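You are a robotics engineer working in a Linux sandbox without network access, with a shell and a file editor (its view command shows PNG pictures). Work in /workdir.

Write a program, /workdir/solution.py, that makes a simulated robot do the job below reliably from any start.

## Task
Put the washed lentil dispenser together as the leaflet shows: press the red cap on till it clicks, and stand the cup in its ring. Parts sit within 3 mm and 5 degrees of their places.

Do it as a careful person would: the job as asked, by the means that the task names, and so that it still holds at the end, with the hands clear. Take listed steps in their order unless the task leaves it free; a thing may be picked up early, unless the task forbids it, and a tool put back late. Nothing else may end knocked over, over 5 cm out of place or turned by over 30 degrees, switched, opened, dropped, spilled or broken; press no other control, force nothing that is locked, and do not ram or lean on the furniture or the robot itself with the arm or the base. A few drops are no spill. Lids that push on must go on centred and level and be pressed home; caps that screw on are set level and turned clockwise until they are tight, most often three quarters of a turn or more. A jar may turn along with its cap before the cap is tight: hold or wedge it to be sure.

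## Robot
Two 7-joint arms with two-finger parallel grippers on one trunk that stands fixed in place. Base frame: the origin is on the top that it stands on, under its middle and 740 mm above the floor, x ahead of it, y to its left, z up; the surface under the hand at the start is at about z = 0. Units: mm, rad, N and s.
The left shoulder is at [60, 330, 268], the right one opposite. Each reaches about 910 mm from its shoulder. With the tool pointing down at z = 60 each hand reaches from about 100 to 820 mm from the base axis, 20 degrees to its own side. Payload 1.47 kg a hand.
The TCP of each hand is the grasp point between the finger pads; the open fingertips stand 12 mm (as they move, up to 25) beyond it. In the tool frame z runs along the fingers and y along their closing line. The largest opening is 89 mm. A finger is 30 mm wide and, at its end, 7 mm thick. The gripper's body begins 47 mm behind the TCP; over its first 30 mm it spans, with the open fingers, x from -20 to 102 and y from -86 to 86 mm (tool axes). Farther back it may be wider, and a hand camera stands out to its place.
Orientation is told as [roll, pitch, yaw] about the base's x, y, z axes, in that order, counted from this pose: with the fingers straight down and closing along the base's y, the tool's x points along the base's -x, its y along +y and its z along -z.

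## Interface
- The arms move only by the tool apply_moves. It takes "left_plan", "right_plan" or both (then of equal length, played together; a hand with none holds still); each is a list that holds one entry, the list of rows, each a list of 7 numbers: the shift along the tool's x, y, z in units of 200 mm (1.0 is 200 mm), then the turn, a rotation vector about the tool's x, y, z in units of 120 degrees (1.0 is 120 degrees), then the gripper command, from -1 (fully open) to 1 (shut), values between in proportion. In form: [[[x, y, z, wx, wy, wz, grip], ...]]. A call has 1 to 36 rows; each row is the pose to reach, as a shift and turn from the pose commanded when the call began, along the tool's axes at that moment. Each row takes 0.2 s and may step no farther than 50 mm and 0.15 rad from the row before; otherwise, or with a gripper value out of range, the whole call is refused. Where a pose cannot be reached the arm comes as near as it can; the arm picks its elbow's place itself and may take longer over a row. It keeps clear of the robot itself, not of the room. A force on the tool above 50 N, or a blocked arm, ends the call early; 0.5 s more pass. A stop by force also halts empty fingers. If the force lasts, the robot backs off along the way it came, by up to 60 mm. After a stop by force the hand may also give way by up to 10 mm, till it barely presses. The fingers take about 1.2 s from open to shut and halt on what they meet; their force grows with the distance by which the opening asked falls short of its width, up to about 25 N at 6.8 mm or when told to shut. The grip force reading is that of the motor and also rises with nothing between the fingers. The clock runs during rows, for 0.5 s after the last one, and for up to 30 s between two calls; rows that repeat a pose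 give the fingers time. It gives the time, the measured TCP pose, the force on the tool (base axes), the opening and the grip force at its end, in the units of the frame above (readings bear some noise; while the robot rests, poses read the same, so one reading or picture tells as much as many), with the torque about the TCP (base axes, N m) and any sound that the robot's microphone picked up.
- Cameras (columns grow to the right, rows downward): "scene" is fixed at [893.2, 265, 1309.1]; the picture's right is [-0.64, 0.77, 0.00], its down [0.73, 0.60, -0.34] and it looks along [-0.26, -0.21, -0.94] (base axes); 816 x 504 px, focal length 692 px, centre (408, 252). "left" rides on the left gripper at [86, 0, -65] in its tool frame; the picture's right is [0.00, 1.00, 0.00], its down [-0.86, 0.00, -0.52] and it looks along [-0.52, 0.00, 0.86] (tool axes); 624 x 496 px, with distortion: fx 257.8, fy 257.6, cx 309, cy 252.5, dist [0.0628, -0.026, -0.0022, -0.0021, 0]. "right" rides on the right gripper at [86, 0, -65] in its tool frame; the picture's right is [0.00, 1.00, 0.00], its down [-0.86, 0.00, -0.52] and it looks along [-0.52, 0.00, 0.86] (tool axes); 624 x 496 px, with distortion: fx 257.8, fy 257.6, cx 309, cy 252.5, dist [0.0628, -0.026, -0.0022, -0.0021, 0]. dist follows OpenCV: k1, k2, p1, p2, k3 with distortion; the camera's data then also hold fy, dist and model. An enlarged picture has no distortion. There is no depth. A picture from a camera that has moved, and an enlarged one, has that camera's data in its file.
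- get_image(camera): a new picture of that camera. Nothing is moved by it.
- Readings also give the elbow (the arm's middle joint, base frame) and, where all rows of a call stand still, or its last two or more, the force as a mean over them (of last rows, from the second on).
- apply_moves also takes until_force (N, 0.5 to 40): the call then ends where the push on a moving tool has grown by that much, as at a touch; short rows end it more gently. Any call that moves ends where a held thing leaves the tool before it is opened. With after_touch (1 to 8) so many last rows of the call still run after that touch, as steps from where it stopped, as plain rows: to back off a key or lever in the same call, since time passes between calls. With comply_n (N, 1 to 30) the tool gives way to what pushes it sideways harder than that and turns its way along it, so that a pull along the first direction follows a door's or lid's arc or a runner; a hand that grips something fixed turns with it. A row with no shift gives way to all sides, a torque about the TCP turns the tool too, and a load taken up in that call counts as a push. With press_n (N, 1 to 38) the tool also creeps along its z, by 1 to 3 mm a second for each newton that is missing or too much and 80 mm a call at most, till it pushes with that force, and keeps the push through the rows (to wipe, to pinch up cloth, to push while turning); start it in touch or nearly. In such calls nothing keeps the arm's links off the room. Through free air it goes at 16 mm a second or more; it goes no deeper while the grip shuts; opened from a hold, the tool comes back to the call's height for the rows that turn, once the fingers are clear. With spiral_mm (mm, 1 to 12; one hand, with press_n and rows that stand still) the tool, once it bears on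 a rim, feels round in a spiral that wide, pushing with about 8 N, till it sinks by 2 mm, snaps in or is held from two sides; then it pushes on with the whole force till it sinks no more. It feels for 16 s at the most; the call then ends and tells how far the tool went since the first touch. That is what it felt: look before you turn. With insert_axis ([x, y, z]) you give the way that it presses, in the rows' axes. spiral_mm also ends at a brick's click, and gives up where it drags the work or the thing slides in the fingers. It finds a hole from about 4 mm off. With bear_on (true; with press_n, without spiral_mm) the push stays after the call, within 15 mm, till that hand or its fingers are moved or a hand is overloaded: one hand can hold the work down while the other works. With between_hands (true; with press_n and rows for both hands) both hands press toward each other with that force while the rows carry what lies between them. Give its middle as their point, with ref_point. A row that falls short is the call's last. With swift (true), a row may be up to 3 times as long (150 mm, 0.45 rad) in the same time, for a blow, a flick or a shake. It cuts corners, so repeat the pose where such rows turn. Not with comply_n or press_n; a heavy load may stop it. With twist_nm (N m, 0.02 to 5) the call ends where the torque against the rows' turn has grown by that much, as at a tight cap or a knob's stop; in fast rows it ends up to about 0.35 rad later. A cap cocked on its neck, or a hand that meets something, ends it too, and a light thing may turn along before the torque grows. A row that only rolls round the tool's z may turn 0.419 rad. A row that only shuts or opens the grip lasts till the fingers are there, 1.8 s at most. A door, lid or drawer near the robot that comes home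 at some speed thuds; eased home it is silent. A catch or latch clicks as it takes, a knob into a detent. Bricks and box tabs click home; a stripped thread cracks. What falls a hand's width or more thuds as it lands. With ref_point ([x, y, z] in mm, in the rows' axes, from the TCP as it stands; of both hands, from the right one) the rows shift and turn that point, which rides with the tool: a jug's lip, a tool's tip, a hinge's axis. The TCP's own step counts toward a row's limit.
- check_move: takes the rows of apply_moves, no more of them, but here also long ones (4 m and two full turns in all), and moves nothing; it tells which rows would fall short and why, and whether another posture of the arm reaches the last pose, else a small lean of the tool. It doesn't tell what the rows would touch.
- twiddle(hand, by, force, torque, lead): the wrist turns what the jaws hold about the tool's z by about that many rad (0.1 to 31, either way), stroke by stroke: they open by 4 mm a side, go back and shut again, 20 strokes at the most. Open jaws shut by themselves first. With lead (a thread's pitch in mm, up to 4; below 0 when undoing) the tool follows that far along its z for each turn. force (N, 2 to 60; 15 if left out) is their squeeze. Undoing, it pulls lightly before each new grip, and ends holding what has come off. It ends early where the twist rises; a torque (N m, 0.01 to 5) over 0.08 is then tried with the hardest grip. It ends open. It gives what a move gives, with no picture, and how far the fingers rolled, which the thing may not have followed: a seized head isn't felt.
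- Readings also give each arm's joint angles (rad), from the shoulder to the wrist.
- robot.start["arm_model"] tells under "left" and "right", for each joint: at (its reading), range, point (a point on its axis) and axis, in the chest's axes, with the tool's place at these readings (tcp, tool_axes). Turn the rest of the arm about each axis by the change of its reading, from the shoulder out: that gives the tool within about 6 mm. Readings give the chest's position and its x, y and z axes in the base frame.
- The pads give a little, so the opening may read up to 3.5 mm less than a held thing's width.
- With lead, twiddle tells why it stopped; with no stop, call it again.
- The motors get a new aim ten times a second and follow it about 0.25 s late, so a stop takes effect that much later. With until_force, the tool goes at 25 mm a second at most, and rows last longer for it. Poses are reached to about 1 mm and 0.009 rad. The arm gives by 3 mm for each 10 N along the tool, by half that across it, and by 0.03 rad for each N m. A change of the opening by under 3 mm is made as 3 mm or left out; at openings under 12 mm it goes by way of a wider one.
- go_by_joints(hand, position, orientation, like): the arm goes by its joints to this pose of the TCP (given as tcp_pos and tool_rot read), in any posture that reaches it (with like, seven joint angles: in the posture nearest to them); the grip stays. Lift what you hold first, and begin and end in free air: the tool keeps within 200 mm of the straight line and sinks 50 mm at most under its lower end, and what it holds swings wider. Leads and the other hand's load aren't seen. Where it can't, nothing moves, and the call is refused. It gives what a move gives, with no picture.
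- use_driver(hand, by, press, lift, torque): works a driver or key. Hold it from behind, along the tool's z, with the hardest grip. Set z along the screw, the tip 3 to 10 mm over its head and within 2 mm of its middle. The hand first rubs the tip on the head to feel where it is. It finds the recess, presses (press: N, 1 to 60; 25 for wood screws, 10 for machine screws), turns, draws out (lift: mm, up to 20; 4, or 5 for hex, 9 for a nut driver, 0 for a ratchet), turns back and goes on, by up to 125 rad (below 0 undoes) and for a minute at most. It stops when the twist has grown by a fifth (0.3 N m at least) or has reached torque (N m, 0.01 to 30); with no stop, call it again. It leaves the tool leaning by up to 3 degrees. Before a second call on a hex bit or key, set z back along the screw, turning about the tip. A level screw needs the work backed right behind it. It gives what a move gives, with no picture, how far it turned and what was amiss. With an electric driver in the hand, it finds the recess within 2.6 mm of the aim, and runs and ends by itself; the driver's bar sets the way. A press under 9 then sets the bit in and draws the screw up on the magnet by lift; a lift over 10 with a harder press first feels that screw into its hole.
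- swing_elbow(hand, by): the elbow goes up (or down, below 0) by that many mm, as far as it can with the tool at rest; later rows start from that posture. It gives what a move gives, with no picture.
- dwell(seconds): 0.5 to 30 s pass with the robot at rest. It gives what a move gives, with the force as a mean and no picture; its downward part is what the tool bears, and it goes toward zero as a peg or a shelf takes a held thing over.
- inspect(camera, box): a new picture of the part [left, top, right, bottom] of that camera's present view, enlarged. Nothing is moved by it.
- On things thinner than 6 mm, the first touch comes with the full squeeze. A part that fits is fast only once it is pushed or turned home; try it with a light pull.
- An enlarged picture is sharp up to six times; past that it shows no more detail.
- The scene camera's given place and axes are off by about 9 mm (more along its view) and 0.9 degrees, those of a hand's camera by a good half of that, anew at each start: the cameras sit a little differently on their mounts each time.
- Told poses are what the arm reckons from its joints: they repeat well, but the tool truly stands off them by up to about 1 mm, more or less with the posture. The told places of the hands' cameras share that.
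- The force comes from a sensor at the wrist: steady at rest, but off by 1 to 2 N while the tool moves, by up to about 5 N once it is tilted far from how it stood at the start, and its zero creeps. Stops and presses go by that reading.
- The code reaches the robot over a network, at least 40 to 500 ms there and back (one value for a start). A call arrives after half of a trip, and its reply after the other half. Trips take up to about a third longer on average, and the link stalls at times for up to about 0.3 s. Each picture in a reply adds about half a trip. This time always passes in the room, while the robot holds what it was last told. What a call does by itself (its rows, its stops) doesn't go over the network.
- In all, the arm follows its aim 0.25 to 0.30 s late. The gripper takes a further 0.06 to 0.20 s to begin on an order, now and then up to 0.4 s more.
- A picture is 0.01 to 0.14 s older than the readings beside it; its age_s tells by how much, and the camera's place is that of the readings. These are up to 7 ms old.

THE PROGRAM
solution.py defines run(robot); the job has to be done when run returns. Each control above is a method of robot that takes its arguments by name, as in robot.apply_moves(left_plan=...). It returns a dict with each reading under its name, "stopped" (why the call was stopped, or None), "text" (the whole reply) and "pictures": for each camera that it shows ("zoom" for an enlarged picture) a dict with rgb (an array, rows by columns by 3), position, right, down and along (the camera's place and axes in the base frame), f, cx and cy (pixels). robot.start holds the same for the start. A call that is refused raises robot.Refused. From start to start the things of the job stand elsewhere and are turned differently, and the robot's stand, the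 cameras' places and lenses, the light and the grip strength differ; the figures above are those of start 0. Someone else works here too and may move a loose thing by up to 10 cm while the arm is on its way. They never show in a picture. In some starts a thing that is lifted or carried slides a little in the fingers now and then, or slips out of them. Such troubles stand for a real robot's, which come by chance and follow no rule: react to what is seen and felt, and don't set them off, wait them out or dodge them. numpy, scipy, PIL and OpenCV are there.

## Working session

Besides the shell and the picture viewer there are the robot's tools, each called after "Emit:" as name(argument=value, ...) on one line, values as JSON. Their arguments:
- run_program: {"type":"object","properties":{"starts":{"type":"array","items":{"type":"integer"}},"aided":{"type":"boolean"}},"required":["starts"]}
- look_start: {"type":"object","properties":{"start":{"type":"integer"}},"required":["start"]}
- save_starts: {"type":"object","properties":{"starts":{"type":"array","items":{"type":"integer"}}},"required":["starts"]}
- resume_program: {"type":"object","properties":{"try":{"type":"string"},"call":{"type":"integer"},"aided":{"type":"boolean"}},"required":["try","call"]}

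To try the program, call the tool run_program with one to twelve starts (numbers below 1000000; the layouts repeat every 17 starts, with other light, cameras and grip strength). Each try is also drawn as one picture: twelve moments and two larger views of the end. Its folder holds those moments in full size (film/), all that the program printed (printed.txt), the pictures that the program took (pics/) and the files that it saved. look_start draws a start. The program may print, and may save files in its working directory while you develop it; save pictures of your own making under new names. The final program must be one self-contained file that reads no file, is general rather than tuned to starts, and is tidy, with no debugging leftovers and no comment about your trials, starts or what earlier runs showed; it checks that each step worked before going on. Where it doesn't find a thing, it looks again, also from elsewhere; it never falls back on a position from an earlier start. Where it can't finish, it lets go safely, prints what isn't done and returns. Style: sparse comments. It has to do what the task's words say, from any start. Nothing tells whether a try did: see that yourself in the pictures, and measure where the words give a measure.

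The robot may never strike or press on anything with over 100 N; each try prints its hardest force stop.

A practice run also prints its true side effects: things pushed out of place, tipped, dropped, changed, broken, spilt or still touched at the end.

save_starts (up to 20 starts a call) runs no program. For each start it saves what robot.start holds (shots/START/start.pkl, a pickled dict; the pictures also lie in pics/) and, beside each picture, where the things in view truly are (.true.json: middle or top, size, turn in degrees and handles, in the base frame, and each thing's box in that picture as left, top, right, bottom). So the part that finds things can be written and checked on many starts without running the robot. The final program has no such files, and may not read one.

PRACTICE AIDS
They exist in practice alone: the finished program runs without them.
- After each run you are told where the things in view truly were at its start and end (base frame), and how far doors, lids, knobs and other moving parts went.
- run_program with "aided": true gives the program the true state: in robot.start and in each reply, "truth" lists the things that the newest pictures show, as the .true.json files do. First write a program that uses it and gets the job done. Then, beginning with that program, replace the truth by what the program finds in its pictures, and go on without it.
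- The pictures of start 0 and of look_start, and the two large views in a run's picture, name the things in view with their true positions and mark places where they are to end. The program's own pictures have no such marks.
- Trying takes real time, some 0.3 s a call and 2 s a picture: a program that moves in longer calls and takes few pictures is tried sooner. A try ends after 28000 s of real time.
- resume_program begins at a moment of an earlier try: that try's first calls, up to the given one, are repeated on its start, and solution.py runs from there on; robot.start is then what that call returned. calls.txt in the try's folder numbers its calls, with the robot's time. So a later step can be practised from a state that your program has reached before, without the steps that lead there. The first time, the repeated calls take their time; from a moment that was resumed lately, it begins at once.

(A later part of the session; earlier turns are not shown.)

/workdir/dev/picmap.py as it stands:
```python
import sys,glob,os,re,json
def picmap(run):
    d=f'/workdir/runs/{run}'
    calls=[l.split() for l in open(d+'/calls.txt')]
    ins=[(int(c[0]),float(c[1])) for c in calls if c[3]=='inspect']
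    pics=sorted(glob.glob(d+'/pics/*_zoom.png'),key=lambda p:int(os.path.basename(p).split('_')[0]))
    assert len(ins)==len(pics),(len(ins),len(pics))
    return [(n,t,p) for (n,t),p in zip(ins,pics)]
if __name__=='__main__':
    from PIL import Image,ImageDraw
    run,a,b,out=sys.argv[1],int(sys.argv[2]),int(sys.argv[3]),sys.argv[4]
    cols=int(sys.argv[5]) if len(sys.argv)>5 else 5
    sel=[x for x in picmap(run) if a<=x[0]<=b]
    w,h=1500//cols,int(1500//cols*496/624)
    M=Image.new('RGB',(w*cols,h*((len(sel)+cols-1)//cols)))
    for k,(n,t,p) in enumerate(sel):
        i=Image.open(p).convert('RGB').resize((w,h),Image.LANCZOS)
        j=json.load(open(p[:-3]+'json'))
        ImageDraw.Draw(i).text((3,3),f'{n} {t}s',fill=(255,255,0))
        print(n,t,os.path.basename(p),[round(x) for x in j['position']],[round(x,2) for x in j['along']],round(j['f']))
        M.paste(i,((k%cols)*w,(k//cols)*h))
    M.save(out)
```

View /tmp/m.png

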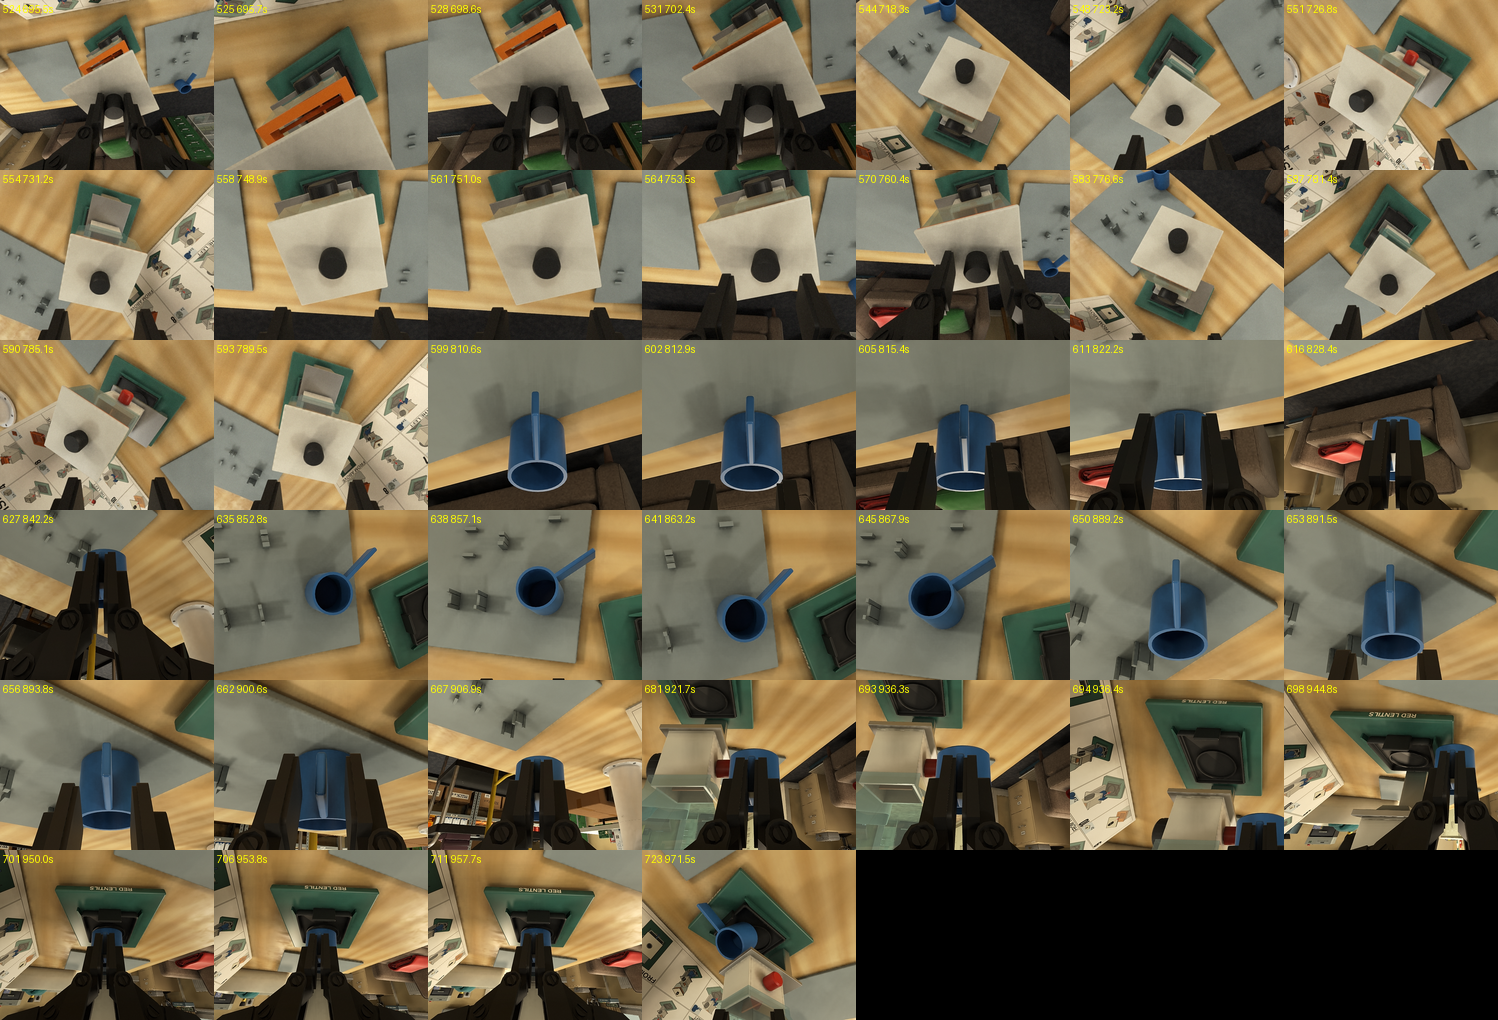

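```bash
cd /workdir/dev && ls ../runs/053_start132/pics | grep zoom.png | sed 's/_zoom.png//' | sort -n | tr '\n' ' '; echo; python picmap.py 052_start132 723 760 /tmp/m.png 4; python - <<'E'
from PIL import Image
import glob,os
a=Image.open('/tmp/m.png')
ps=sorted(glob.glob('/workdir/runs/053_start132/pics/*_zoom.png'),key=lambda p:int(os.path.basename(p).split('_')[0]))
sel=ps[:4]+ps[-4:]
M=Image.new('RGB',(1500,a.size[1]+2*298));M.paste(a,(0,0))
for k,p in enumerate(sel): M.paste(Image.open(p).convert('RGB').resize((375,298)),((k%4)*375,a.size[1]+(k//4)*298))
M.save('/tmp/m.png')
E
```

```text
780 783 788 793 796 799 805 812 831 846 849 852 859 864 876 877 881 884 889 905 909 915 918 921 927 941 946 950 954 957 960 
723 971.5 776_zoom.png [543, 264, 299] [-0.34, -0.72, -0.6] 586
727 978.3 780_zoom.png [256, 42, 344] [0.66, -0.0, -0.75] 642
731 985.0 784_zoom.png [379, 144, 321] [-0.02, -0.25, -0.97] 726
735 988.9 788_zoom.png [380, -15, 321] [-0.02, 0.25, -0.97] 725
739 996.5 793_zoom.png [443, 174, 316] [-0.29, -0.25, -0.92] 706
743 1002.1 797_zoom.png [355, 0, 368] [-0.02, 0.25, -0.97] 873
747 1026.3 801_zoom.png [378, 207, 283] [0.08, -0.31, -0.95] 944
750 1028.8 804_zoom.png [380, 210, 200] [0.07, -0.33, -0.94] 589
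753 1031.3 807_zoom.png [390, 174, 167] [0.09, -0.34, -0.94] 442
759 1038.1 813_zoom.png [401, 149, 146] [0.07, -0.33, -0.94] 332
```

View /tmp/m.png

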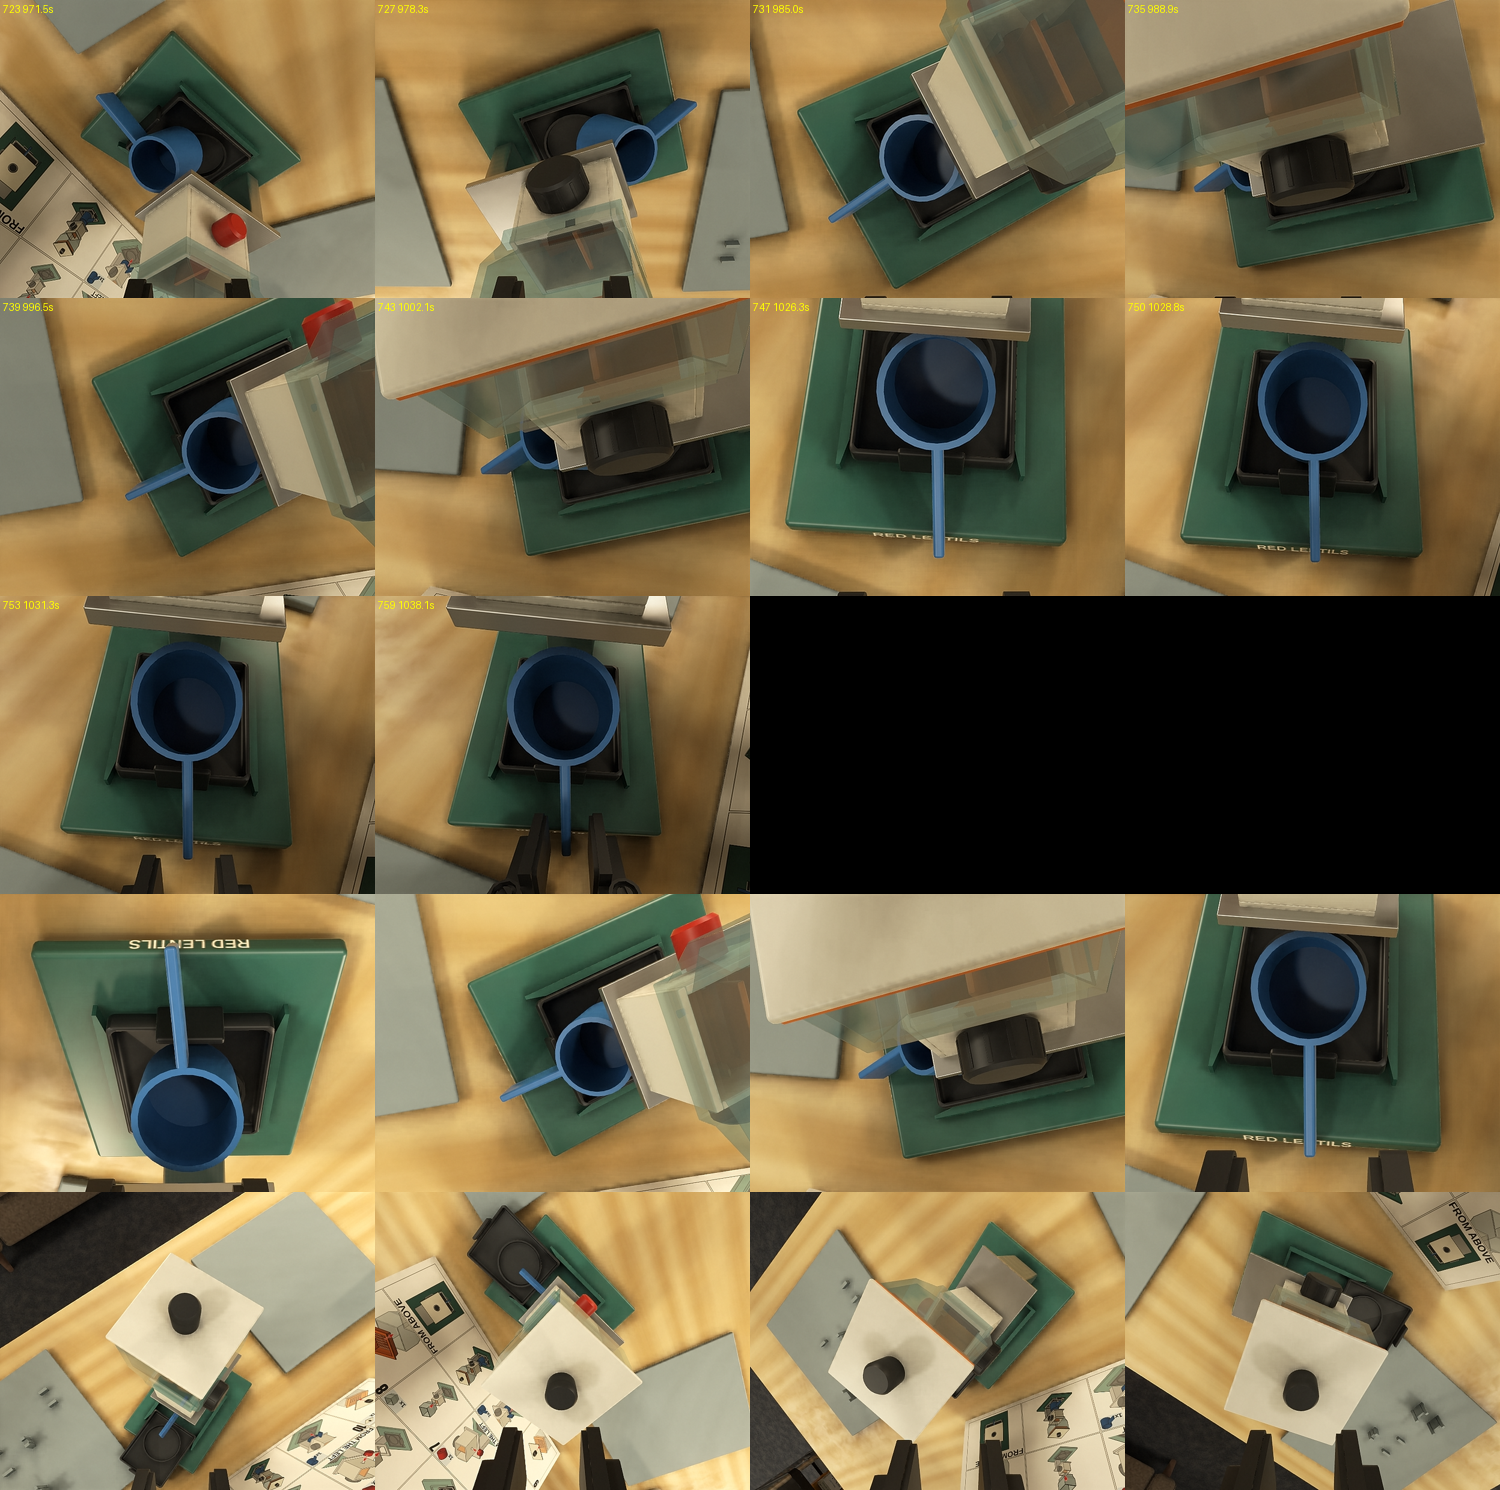

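```bash
cd /workdir/runs/054_start132/film && python - <<'E'
from PIL import Image,ImageDraw
import glob
ps=sorted(glob.glob('*s.png'))
print(Image.open(ps[0]).size)
M=Image.new('RGB',(1500,1125))
for k,p in enumerate(ps):
    i=Image.open(p).convert('RGB');s=i.size[0]/320
    c=i.crop((int(135*s),int(25*s),int(195*s),int(85*s))).resize((375,375),Image.LANCZOS)
    ImageDraw.Draw(c).text((3,3),p,fill=(255,255,0));M.paste(c,((k%4)*375,(k//4)*375))
M.save('/tmp/m.png')
E
```

```text
(640, 400)
```

View /tmp/m.png

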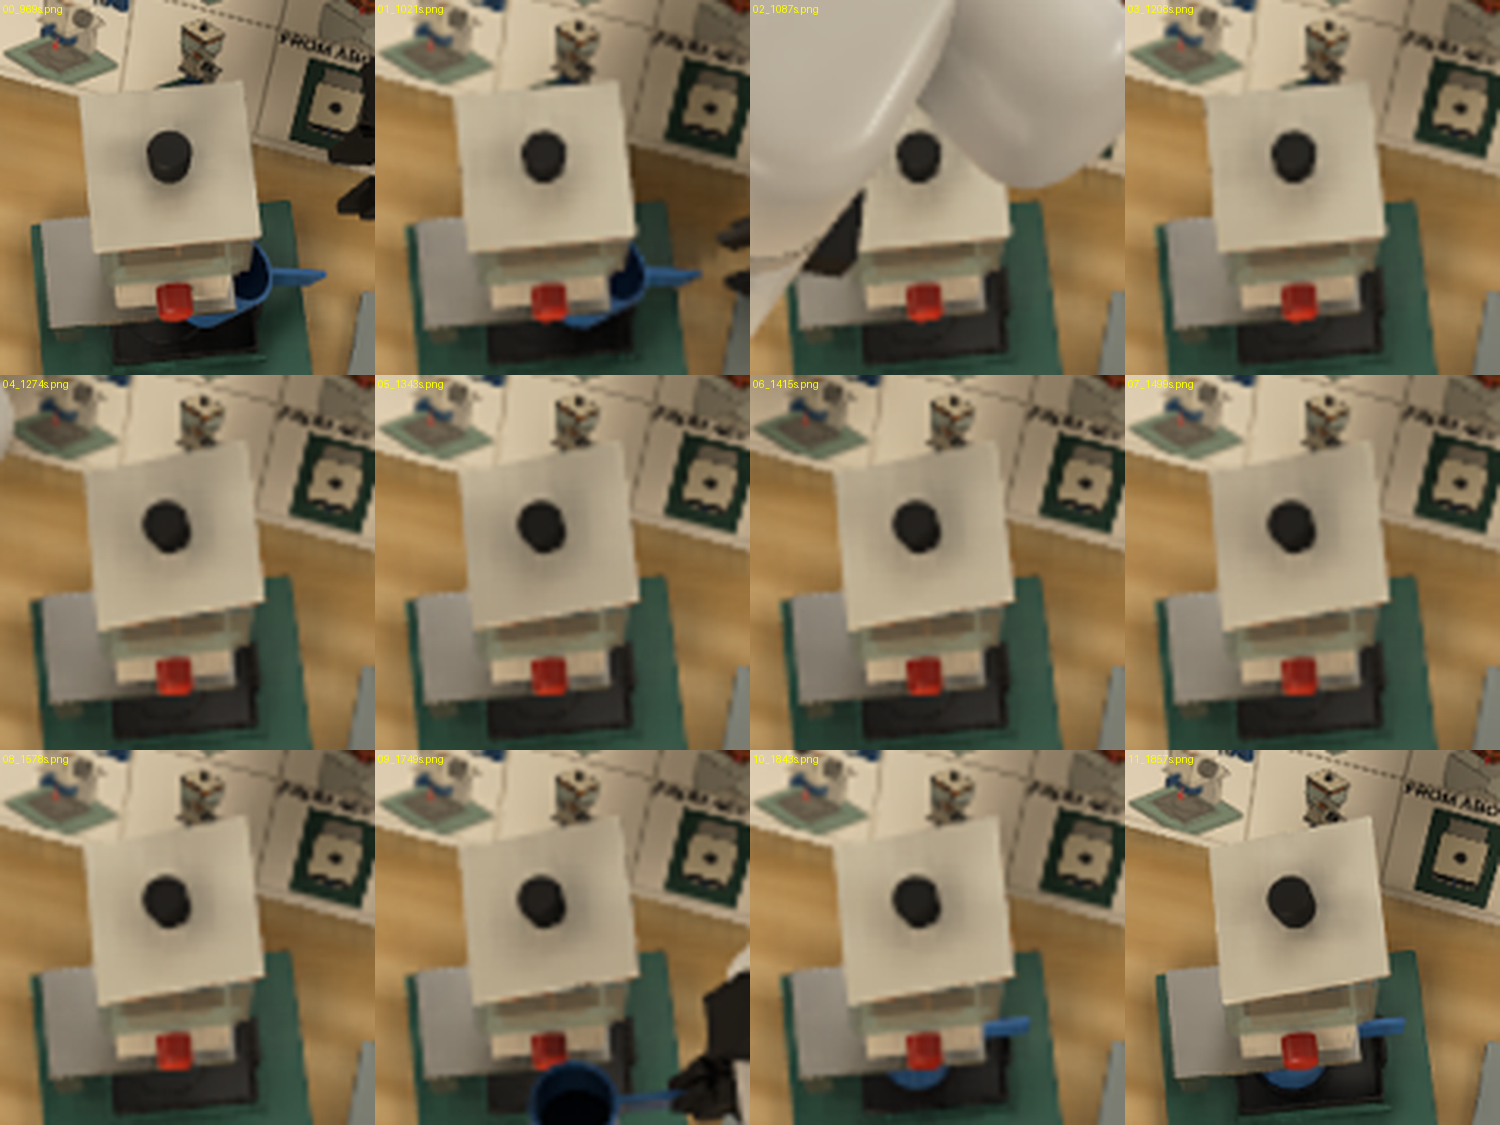

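```bash
cd /workdir/dev && awk '$2>=1195 && $2<=1280 {printf "%d:%s:%s ", $1-723,$2,substr($4,1,5)}' ../runs/054_start132/calls.txt; echo; W=190 ./lg 054_start132 108 192; ls ../runs/054_start132/ | grep -v "^o0"
```

```text
130:1197.0:apply 131:1198.6:apply 132:1200.4:apply 133:1201.5:dwell 134:1201.5:inspe 135:1203.9:go_by 136:1205.1:go_by 137:1206.5:go_by 138:1207.8:go_by 139:1209.0:go_by 140:1210.2:go_by 141:1211.3:go_by 142:1212.5:go_by 143:1213.7:apply 144:1219.3:apply 145:1220.3:apply 146:1221.5:apply 147:1223.1:apply 148:1224.3:apply 149:1225.3:apply 150:1226.3:apply 151:1228.1:go_by 152:1229.8:go_by 153:1232.3:go_by 154:1234.3:go_by 155:1235.4:dwell 156:1235.5:inspe 157:1238.9:go_by 158:1240.0:dwell 159:1240.1:inspe 160:1258.7:apply 161:1262.7:go_by 162:1263.7:dwell 163:1263.8:inspe 164:1264.9:apply 165:1266.0:dwell 166:1266.1:inspe 167:1267.3:apply 168:1268.4:dwell 169:1268.5:inspe 170:1269.5:apply 171:1270.3:apply 172:1271.1:apply 173:1274.1:apply 174:1275.2:dwell 175:1275.2:inspe 176:1277.5:apply 177:1279.1:apply 
111 PLAN cup inf left cost 3.5 grip [12.6  7.3 35.5] z [-0.9 -0.5 -0.1] lean 22 DOWN None
113   move left 1 {} -> 350,339.9,398.1 F 1.1,-0.4,0.2 gap 68.0 
117 see cup  q 0.69 seen 0.76 v1 d -0.2,0.9,-0.8|-0.4,0.3,0 
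120 see cup  q 0.71 seen 0.76 v1 d 0.3,-0.2,0.6|-0.1,0.1,0 
120 see cup  q 0.66 seen 1.52 v2 d 0,-0.3,0.7|0,0.1,0 
123 see cup  q 0.75 seen 0.76 v1 d -0.1,-0.3,0.8|0,0.1,-0.1 
123 see cup  q 0.68 seen 2.28 v3 d -0.2,-0.3,0.7|0.1,0.1,0 
127   move left 12 {'until_force': 6} -> 360.4,-190.8,38 F 0.5,-0.7,0.4 gap 68.0 
129 see cup  q 0.78 seen 0.73 v1 d -0.1,-0.2,0.7|0.1,0,0 
129 see cup  q 0.68 seen 3.01 v4 d -0.2,-0.3,0.6|0.1,0.1,0 
130   move left 1 {} -> 360,-191.2,38 F 1,-0.4,0.4 gap 49.9 
134 see cup held q 0.82 seen 0.73 v1 d 0.1,0.1,-0.1|0.3,0,-0.4 
144   move left 25 {'until_force': 4} -> 478.3,-206.8,51.7 F 1,-1.8,2.9 gap 49.9 
146   move left 1 {} -> 478.2,-205.4,50.1 F 0.7,-0.6,0.2 gap 67.6 
159 PLAN cup 9.0 right cost 6.1 grip [11.2  6.4 40.8] z [-0.8 -0.4 -0.5] lean 31 DOWN [ 547.9 -258.     9. ]
160   move right 1 {} -> 375.8,-174.2,209.4 F -0.6,1.1,1.1 gap 67.6 
163 see cup  q 0.73 seen 0.77 v1 d 1,-0.9,-0.9|0.6,-0.1,0 
166 see cup  q 0.73 seen 0.76 v1 d 0.1,0.2,0.7|-0.2,0.1,0.2 
166 see cup  q 0.66 seen 1.52 v2 d -0.3,0.4,0.9|-0.1,-0.1,0.1 
169 see cup  q 0.75 seen 0.75 v1 d 0.1,0.2,0.6|-0.2,0.1,0.3 
169 see cup  q 0.63 seen 2.27 v3 d -0.1,0.3,0.4|-0.2,0.1,0.2 
173   move right 12 {'until_force': 6} -> 470.7,-206,44.6 F -0.8,1,1.1 gap 67.6 
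175 see cup  q 0.66 seen 0.71 v1 d -0.3,0,0.7|-0.3,-0.3,0 
175 see cup  q 0.62 seen 2.97 v4 d -0.1,0.1,0.1|-0.1,0.1,0 
176   move right 1 {} -> 471.9,-205.4,47.3 F -1,0.9,5.8 gap 49.9 
180 see cup held q 0.69 seen 0.71 v1 d 0.6,-0.6,1.5|0,-1.5,-0.4 
180 slides 0.69 0.69 0.69 0.70 0.46 0.69 0.37 0.47 0.69 0.47 0.24 0.37 0.22 0.37 0.29 -> 
188   HEARD : thud stopped (right hand): the held thing left the tool; t
188   STOP go_by_joints stopped (right hand): the held thing left the tool; the commanded pose is now the measured one
188 PRINT Setback: the right arm was stopped: stopped (right hand): the held thing left the tool; the commanded pose is now the measured one.
calls.txt
film
film.png
log.txt
matches.pkl
pics
printed.txt
sees.pkl
solution.py
state0558.pkl
```

```bash
cd /workdir/dev && cat d_kin.py f_plan.py; cat fake.py | head -60; cat t_132b.py
```

```text
# ---------------------------------------------------------------- kinematics and free space

OPEN = 88.8


def fingertip(gap):
    """How far the fingertips stand beyond the TCP."""
    return np.sqrt(55 ** 2 - (gap / 2 - 8.9) ** 2) - 30


def mirrored(balls):
    return np.array(balls + [(x, -y, z, r) for x, y, z, r in balls], float)


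def finger_balls(gap):
    """The fingers as balls (x, y, z, radius) in the tool frame."""
    tip, half = fingertip(gap), gap / 2
    balls = [(x, half + 3.5, tip - back, 3.5) for x in np.linspace(-11.5, 11.5, 5) for back in (3.5, 10.5)]
    balls += [(x, half + 6.5, tip - back, 6.5) for x in (-8.5, 0, 8.5) for back in (21, 32)]
    return mirrored(balls + [(0, half + 15, tip - 46, 16)])


def hand_balls(gap, margin=0, finger_margin=0):
    sides = [(0, gap / 2 + 25, fingertip(gap) - 63, 19), (0, 33, -69, 24), (0, 26, -97, 33), (0, 17, -128, 41),
             (0, 42, -162, 24)]
    middle = [(0, 0, -69, 24), (0, 0, -162, 45), (-40, 0, -102, 29), (86, 0, -65, 27), (62, 0, -103, 22),
              (0, 0, -205, 50), (0, 0, -255, 52)]
    return np.r_[finger_balls(gap) + (0, 0, 0, finger_margin), np.r_[mirrored(sides), middle] + (0, 0, 0, margin)]


def jaw_balls(gap):
    """What the hand's camera sees of the hand."""
    balls = hand_balls(gap)
    return balls[(balls[:, 2] > -70) & (balls[:, 0] < 50)]


@cache
def spread_points(name):
    """Points all over the part, as far from each other as can be."""
    points = np.r_[SHAPES[name].corners, SHAPES[name].samples[:, :3]]
    chosen, gaps = [], norm(points - SHAPES[name].centre)
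    for _ in range(60):
        chosen.append(points[gaps.argmax()])
        gaps = np.minimum(gaps, norm(points - chosen[-1]))
    return np.array(chosen)


def load_balls(name, T):
    return carried(T, np.insert(spread_points(name), 3, 0, axis=1))


def carried(T, balls):
    points = apply(T, balls[..., :3])
    return np.concatenate([points, np.broadcast_to(balls[..., 3:], points.shape[:-1] + (1,))], axis=-1)


def ball_room(A, b):
    """Least distance between each set of balls in A and the balls b."""
    squares = (A[..., :3] ** 2).sum(-1)[..., None] + (b[:, :3] ** 2).sum(-1) - 2 * A[..., :3] @ b[:, :3].T
    return (np.sqrt(np.abs(squares)) - A[..., 3:] - b[:, 3]).min((-1, -2))


class Chain:
    """An arm's kinematics, for many postures at a time."""

    def __init__(self, model, chest):
        self.zero = np.array(model["at"], float)
        self.low, self.high = np.array(model["range"], float).T
        self.points = apply(chest, model["point"])
        self.axes = unit(model["axis"]) @ chest[:3, :3].T
        self.tool = chest @ pose(model["tcp"], rot(rotvec(np.array(model["tool_axes"]).T)))
        self.twists = np.zeros((7, 4, 4))
        self.twists[:, :3, :3] = np.cross(np.eye(3), self.axes[:, None])
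        self.twists[:, :3, 3] = np.cross(self.points, self.axes)
        self.shoulder = self.points[1]

    def forward(self, q):
        """The tool's pose, and each joint's point and axis."""
        T, points, axes = np.eye(4), [], []
        for k, K in enumerate(self.twists):
            d = (q[..., k] - self.zero[k])[..., None, None]
            T = T @ (np.eye(4) + np.sin(d) * K + (1 - np.cos(d)) * (K @ K))
            points.append(apply(T, self.points[k]))
            axes.append(T[..., :3, :3] @ self.axes[k])
        return T @ self.tool, np.stack(points, -2), np.stack(axes, -2)

    def follow(self, q, goal, rounds=2, damping=1.0):
        """Postures that reach the goals with the least joint motion, and what is left of the way."""
        for k in range(rounds + 1):
            T, points, axes = self.forward(q)
            R = goal[..., :3, :3] @ np.swapaxes(T[..., :3, :3], -1, -2)
            left = np.concatenate([goal[..., :3, 3] - T[..., :3, 3],
                                   200 * rotvec(R.reshape(-1, 3, 3)).reshape(R.shape[:-1])], -1)
            if k == rounds:
                return q, norm(left)
            J = np.concatenate([np.cross(axes, T[..., None, :3, 3] - points), 200 * axes], -1)
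            step = (J @ np.linalg.solve(np.swapaxes(J, -1, -2) @ J + damping * np.eye(6), left[..., None]))[..., 0]
            q = q + step / np.maximum(1, 2 * np.abs(step).max(-1, keepdims=True))

    def postures(self, goals, swivels=(0, -0.5, -1.1, 0.5, 1.1)):
        """For each goal, one posture for each way of holding the elbow, and two with the shoulder turned over."""
        way = goals[:, :3, 3] - 200 * goals[:, :3, 2] - self.shoulder
        up = np.sign(self.axes[0, 2])
        q = np.zeros((len(goals), len(swivels), 7)) + (0, 0.3, 0, 1.6, 0, 1.2, 0)
        q[..., 0] = up * np.arctan2(way[:, 1], way[:, 0])[:, None] - 0.7 * np.array(swivels)
        q[..., 2] = swivels
        R = np.swapaxes(self.forward(q)[0][..., :3, :3], -1, -2) @ goals[:, None, :3, :3]
        roll = np.arctan2(R[..., 1, 0] - R[..., 0, 1], R[..., 0, 0] + R[..., 1, 1])
        q[..., 6] = roll * np.sign(self.axes[6] @ self.tool[:3, 2])
        q = self.follow(q, goals[:, None], 10, 200.0)[0]
        turned_over = q[:, -2:] * (1, -1, 1, 1, 1, 1, 1) + (np.pi, 0, np.pi, 0, 0, 0, 0)
        return (np.concatenate([q, turned_over], 1) + np.pi) % (2 * np.pi) - np.pi

    def margin(self, q):
        return np.minimum(q - self.low, self.high - q).min(-1)

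    def link_balls(self, q):
        _, p, a = self.forward(q)
        shoulder, top, elbow, wrist = (p[..., k, :] for k in (1, 2, 3, 5))
        forearm = a[..., 4, :] * np.sign(((wrist - elbow) * a[..., 4, :]).sum(-1, keepdims=True))
        points = [shoulder + (top - shoulder) * share for share in (0.5, 0.8)] + [elbow]
        points += [wrist - forearm * back for back in (280, 210, 140, 70, 0)]
        radii = np.broadcast_to([[70], [70], [85], [65], [58], [58], [64], [74]], q.shape[:-1] + (8, 1))
        return np.concatenate([np.stack(points, -2), radii], -1)

    def shoulder_balls(self, q):
        """The upper arm's bulge beside the shoulder joint; once it has swung past the leaflet, as it was there."""
        _, p, a = self.forward(np.maximum(q, np.r_[-0.8, self.low[1:]]))
        upper, aside = unit(p[..., 2, :] - self.shoulder), 68 * a[..., 1, :]
        points = np.stack([self.shoulder + aside + upper * length for length in (0, 50, 100)], -2)
        return np.insert(points, 3, 58, axis=-1)

    def strain(self, q):
        """A cost for postures near joint limits, stretched out or with the elbow far to a side."""
        margin = self.margin(q)
        cost = 2 * np.clip(0.5 - margin, 0, None) + 2 * np.clip(0.9 - q[..., 3], 0, None)
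        cost += np.clip(0.4 - np.abs(q[..., 5]), 0, None) + 0.2 * np.abs(q[..., 2])
        return np.where(margin > 0.12, cost, np.inf)


# ---------------------------------------------------------------- choosing grips and ways

Way = namedtuple("Way", "cost arm grip tools postures part offsets")
LIFT = at(z=140)


def cheapest(ways):
    return min(ways, key=lambda way: way.cost, default=None)


def used(ways, arm, count=None):
    """The grips in this arm's ways, the cheapest first; of too many, the best few and a random choice of the rest."""
    grips = list({id(way.grip): way.grip for way in sorted(ways, key=lambda way: way.cost) if way.arm is arm}.values())
    return grips[:3] + [grips[k] for k in 3 + RNG.permutation(len(grips[3:]))[:count]]


def followed(firsts, seconds):
    """Those of the first ways after which one of the second can follow in the same grip, at the cost of both."""
    costs = {(way.arm, id(way.grip)): way.cost for way in sorted(seconds, key=lambda way: -way.cost)}
    return [way._replace(cost=way.cost + costs[way.arm, id(way.grip)])
            for way in firsts if (way.arm, id(way.grip)) in costs]


def aloft(T):
    return at(z=max(0, 175 - T[2, 3])) @ T


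def rate(arm, options, skip, margins=(0, 0)):
    """The possible ones among ways that have no postures yet."""
    widths = {(way.grip.opening, way.grip.width + 1) for way in options}
    hands = {pair: np.r_[hand_balls(pair[0], *margins), finger_balls(pair[1])] for pair in widths}
    ways = []
    for first in range(0, len(options), 200):
        batch = options[first:first + 200]
        costs, postures = arm.assess(np.array([way.tools for way in batch]),
                                     np.array([hands[way.grip.opening, way.grip.width + 1] for way in batch]), skip)
        ways += [way._replace(cost=way.cost + cost, postures=q)
                 for way, cost, q in zip(batch, costs, postures) if cost < np.inf]
    return ways


def ways_to_take(arm, name, places, grips, lift=LIFT):
    """Ways to come down on the part at each of these places and lift it; backward, they set it down."""
    options = []
    for T, grip, S in product(places, grips, SEATS[name].turns):
        G = T @ S @ grip.T
        if G[2, 2] < -0.25:
            tools = [aloft(G @ BACK_OFF), G @ BACK_OFF, G, lift @ G]
            options.append(Way(grip.cost, arm, grip, tools, None, T @ S, None))
    return rate(arm, options, [name])


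def ways_to_fit(arm, name, seat, grips, finger_margin):
    """Ways to bring the part to its seat and draw the hand back."""
    ways, loose = [], [other for other in SEATS if other not in arm.world.fitted and other != name]
    for offsets in WAYS_IN[name]:
        corners = dict.fromkeys([*offsets, (*offsets[-1][:2], 0), (0, 0, 0)])
        stops = np.array([seat @ pose(corner) for corner in corners])
        swept = load_balls(name, np.concatenate(np.linspace(stops[:-1], stops[1:], 6)))
        if arm.world.room(swept, set(SHAPES) - {"leaflet", *loose}).min() > 4:
            options = []
            for grip, S in product(grips, [TIPPED] if name == "tray" else SEATS[name].turns):
                G = stops @ S @ grip.T
                if G[0, 2, 2] < -0.25:
                    tools = [*G, G[-1] @ BACK_OFF, aloft(G[-1] @ BACK_OFF)]
                    options.append(Way(len(offsets) - 2, arm, grip, tools, None, S, offsets))
            ways += rate(arm, options, [name], (3, finger_margin))
    return ways


def finger_on(face, orientation):
    """The tool pose of that orientation whose shut fingertips touch the middle of a face that looks along +x."""
    corners = np.array(list(product((-14, 14), (-6.5, 6.5), [fingertip(0) - 1])))
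    depth = apply(orientation, corners)[:, 0]
    touching = corners[depth < depth.min() + 2].mean(0)
    return face @ at(apply(orientation, touching)[0] - depth.min() + 1, 0, 0) @ orientation @ pose(-touching)


def ways_to_push(arm, face):
    """Ways to set the shut fingers on a face."""
    options, shut = [], Grip(None, 0, 0, 0, False)
    for lean, side, roll in product((12, 25, 40, 55), range(-60, 61, 20), range(0, 360, 90)):
        orientation = turn(X, side) @ turn(Y, lean) @ downward(roll)
        tools = [finger_on(face @ at(*offset), orientation) for offset in ((30, 0, 55), (18, 0, 0), (0, 0, 0))]
        options.append(Way(0.3 * (roll == 180), arm, shut, tools, None, orientation, None))
    return rate(arm, options, ["axle", "cap"])


def with_backing(way, backings):
    """The cheapest backing way that keeps clear of this way's arm, and the cost of the two."""
    def body(one, k):
        return np.r_[carried(one.tools[k], hand_balls(one.grip.opening)), one.arm.chain.link_balls(one.postures[k])]

    if not backings:
        return np.inf, None
    own = np.concatenate([body(way, k) for k in (1, 2)])
    room = ball_room(np.array([np.r_[body(backing, 0), body(backing, 2)] for backing in backings]), own)
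    costs = np.where(room > 6, np.array([backing.cost for backing in backings]) + 25 / room.clip(1, 40), np.inf)
    crossing = 4 * ramp((backings[0].tools[2] - way.tools[2])[1, 3] * way.arm.outward, 30, 80)
    return way.cost + costs.min() + crossing, backings[costs.argmin()]


def free_places(world, name, count, attitude=None):
    """Level places, on a board or on the bare table, where the part could be set down with room round it."""
    if attitude is None:
        attitude = {"wheel": turn(X, 45), "axle": turn(Y, -13.5)}.get(name, LEVEL)
    attitude = pose(R=attitude[:3, :3]) @ pose(-SHAPES[name].centre)
    attitude = at(z=-apply(attitude, SHAPES[name].corners)[:, 2].min()) @ attitude
    outline = apply(attitude, spread_points(name)) * (1, 1, 0)
    foot = outline + 6 * unit(outline) + 4 * Z
    shadow = np.insert(np.r_[outline, outline / 2] + 22 * Z, 3, 0, axis=1)
    boards, places = [board for board in world.places if "board" in board], []
    for _ in range(3000):
        T = at(RNG.uniform(350, 610), RNG.uniform(-480, 380)) @ turn(Z, RNG.uniform(0, 360))
        raised = np.zeros(len(foot))
        for board in boards:
            raised += SHAPES[board].distance(apply(inv(world.places[board]) @ T, foot)) < 0
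        if raised.min() == raised.max() and world.room(carried(T, shadow), [name, "unseen", *boards]) > 18:
            places.append(at(z=9 * raised[0]) @ T @ attitude)
            if len(places) == count:
                break
    return places
import pickle,json,numpy as np,sys
sys.path.insert(0,'/workdir')
import solution as S
from solution import *
np.set_printoptions(suppress=True,precision=2,linewidth=170)
def truth_of(st):
    th={}
    for c in('scene','left','right'):
        for t in json.load(open(f'/workdir/shots/{st}/pics/000_{c}.true.json'))['things']: th[t['name']]=t
    return th
class Fake:
    class Refused(Exception): pass
    def __init__(s,st):
        s.start=pickle.load(open(f'/workdir/shots/{st}/start.pkl','rb'));s.start['truth']=list(truth_of(st).values())
        s.r=dict(s.start);chest=pose(s.r['chest position'],np.array(s.r['chest axes']).T)
        s.c={n:Chain(s.r['arm_model'][n],chest) for n in('left','right')};s.calls=0
    def set(s,n,q):
        T=s.c[n].forward(np.array(q))[0]@DOWN
        s.r[n+'_joint angles']=list(q);s.r[n+'_tcp_pos']=T[:3,3];s.r[n+'_tool_rot']=Rotation.from_matrix(T[:3,:3]).as_euler('xyz')
    def go_by_joints(s,hand,position,orientation,like): s.calls+=1;s.set(hand,like);return s.r
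    def dwell(s,seconds): return s.r
    def inspect(s,camera,box): return {**s.r,'pictures':{'zoom':s.start['pictures'][camera]}}
if __name__=='__main__':
    import os;os.chdir('/tmp')
    for st in map(int,sys.argv[1:]): f=Fake(st);S.run(f);print('calls',f.calls)
from t_132 import *
vs=[V(n,cor,22.5) for n in (650,653,656,662)]
m=best_match('cup',np.array([505,205,35.]),vs[:3],{});m=fit('cup',m.T,vs,{},4,4);hold0=inv(vs[-1].tool)@m.T
hold0=nudged(hold0,np.r_[-1.4,-.2,-.5,np.radians([-.4,-.5,.4])])
mm, degrees = np.array([[5, 2.5, 5], [3, 8, 3]]);ims=[]
for n in (681,693):
  v=V(n,cor,4)
  for x, z in ((0, 0), (0, 10), (-10, 4), (10, 4)):
    for swing in (0, -20, 20):
        m=fit('cup',v.tool @ at(x, 0, z) @ turn(Y, swing) @ hold0,[v],{},mm,degrees,v.tool[:3,:3])
        print(n,x,z,swing,'q %.2f seen %.2f'%(m.quality,m.seen),d6(hold0,inv(v.tool)@m.T))
```

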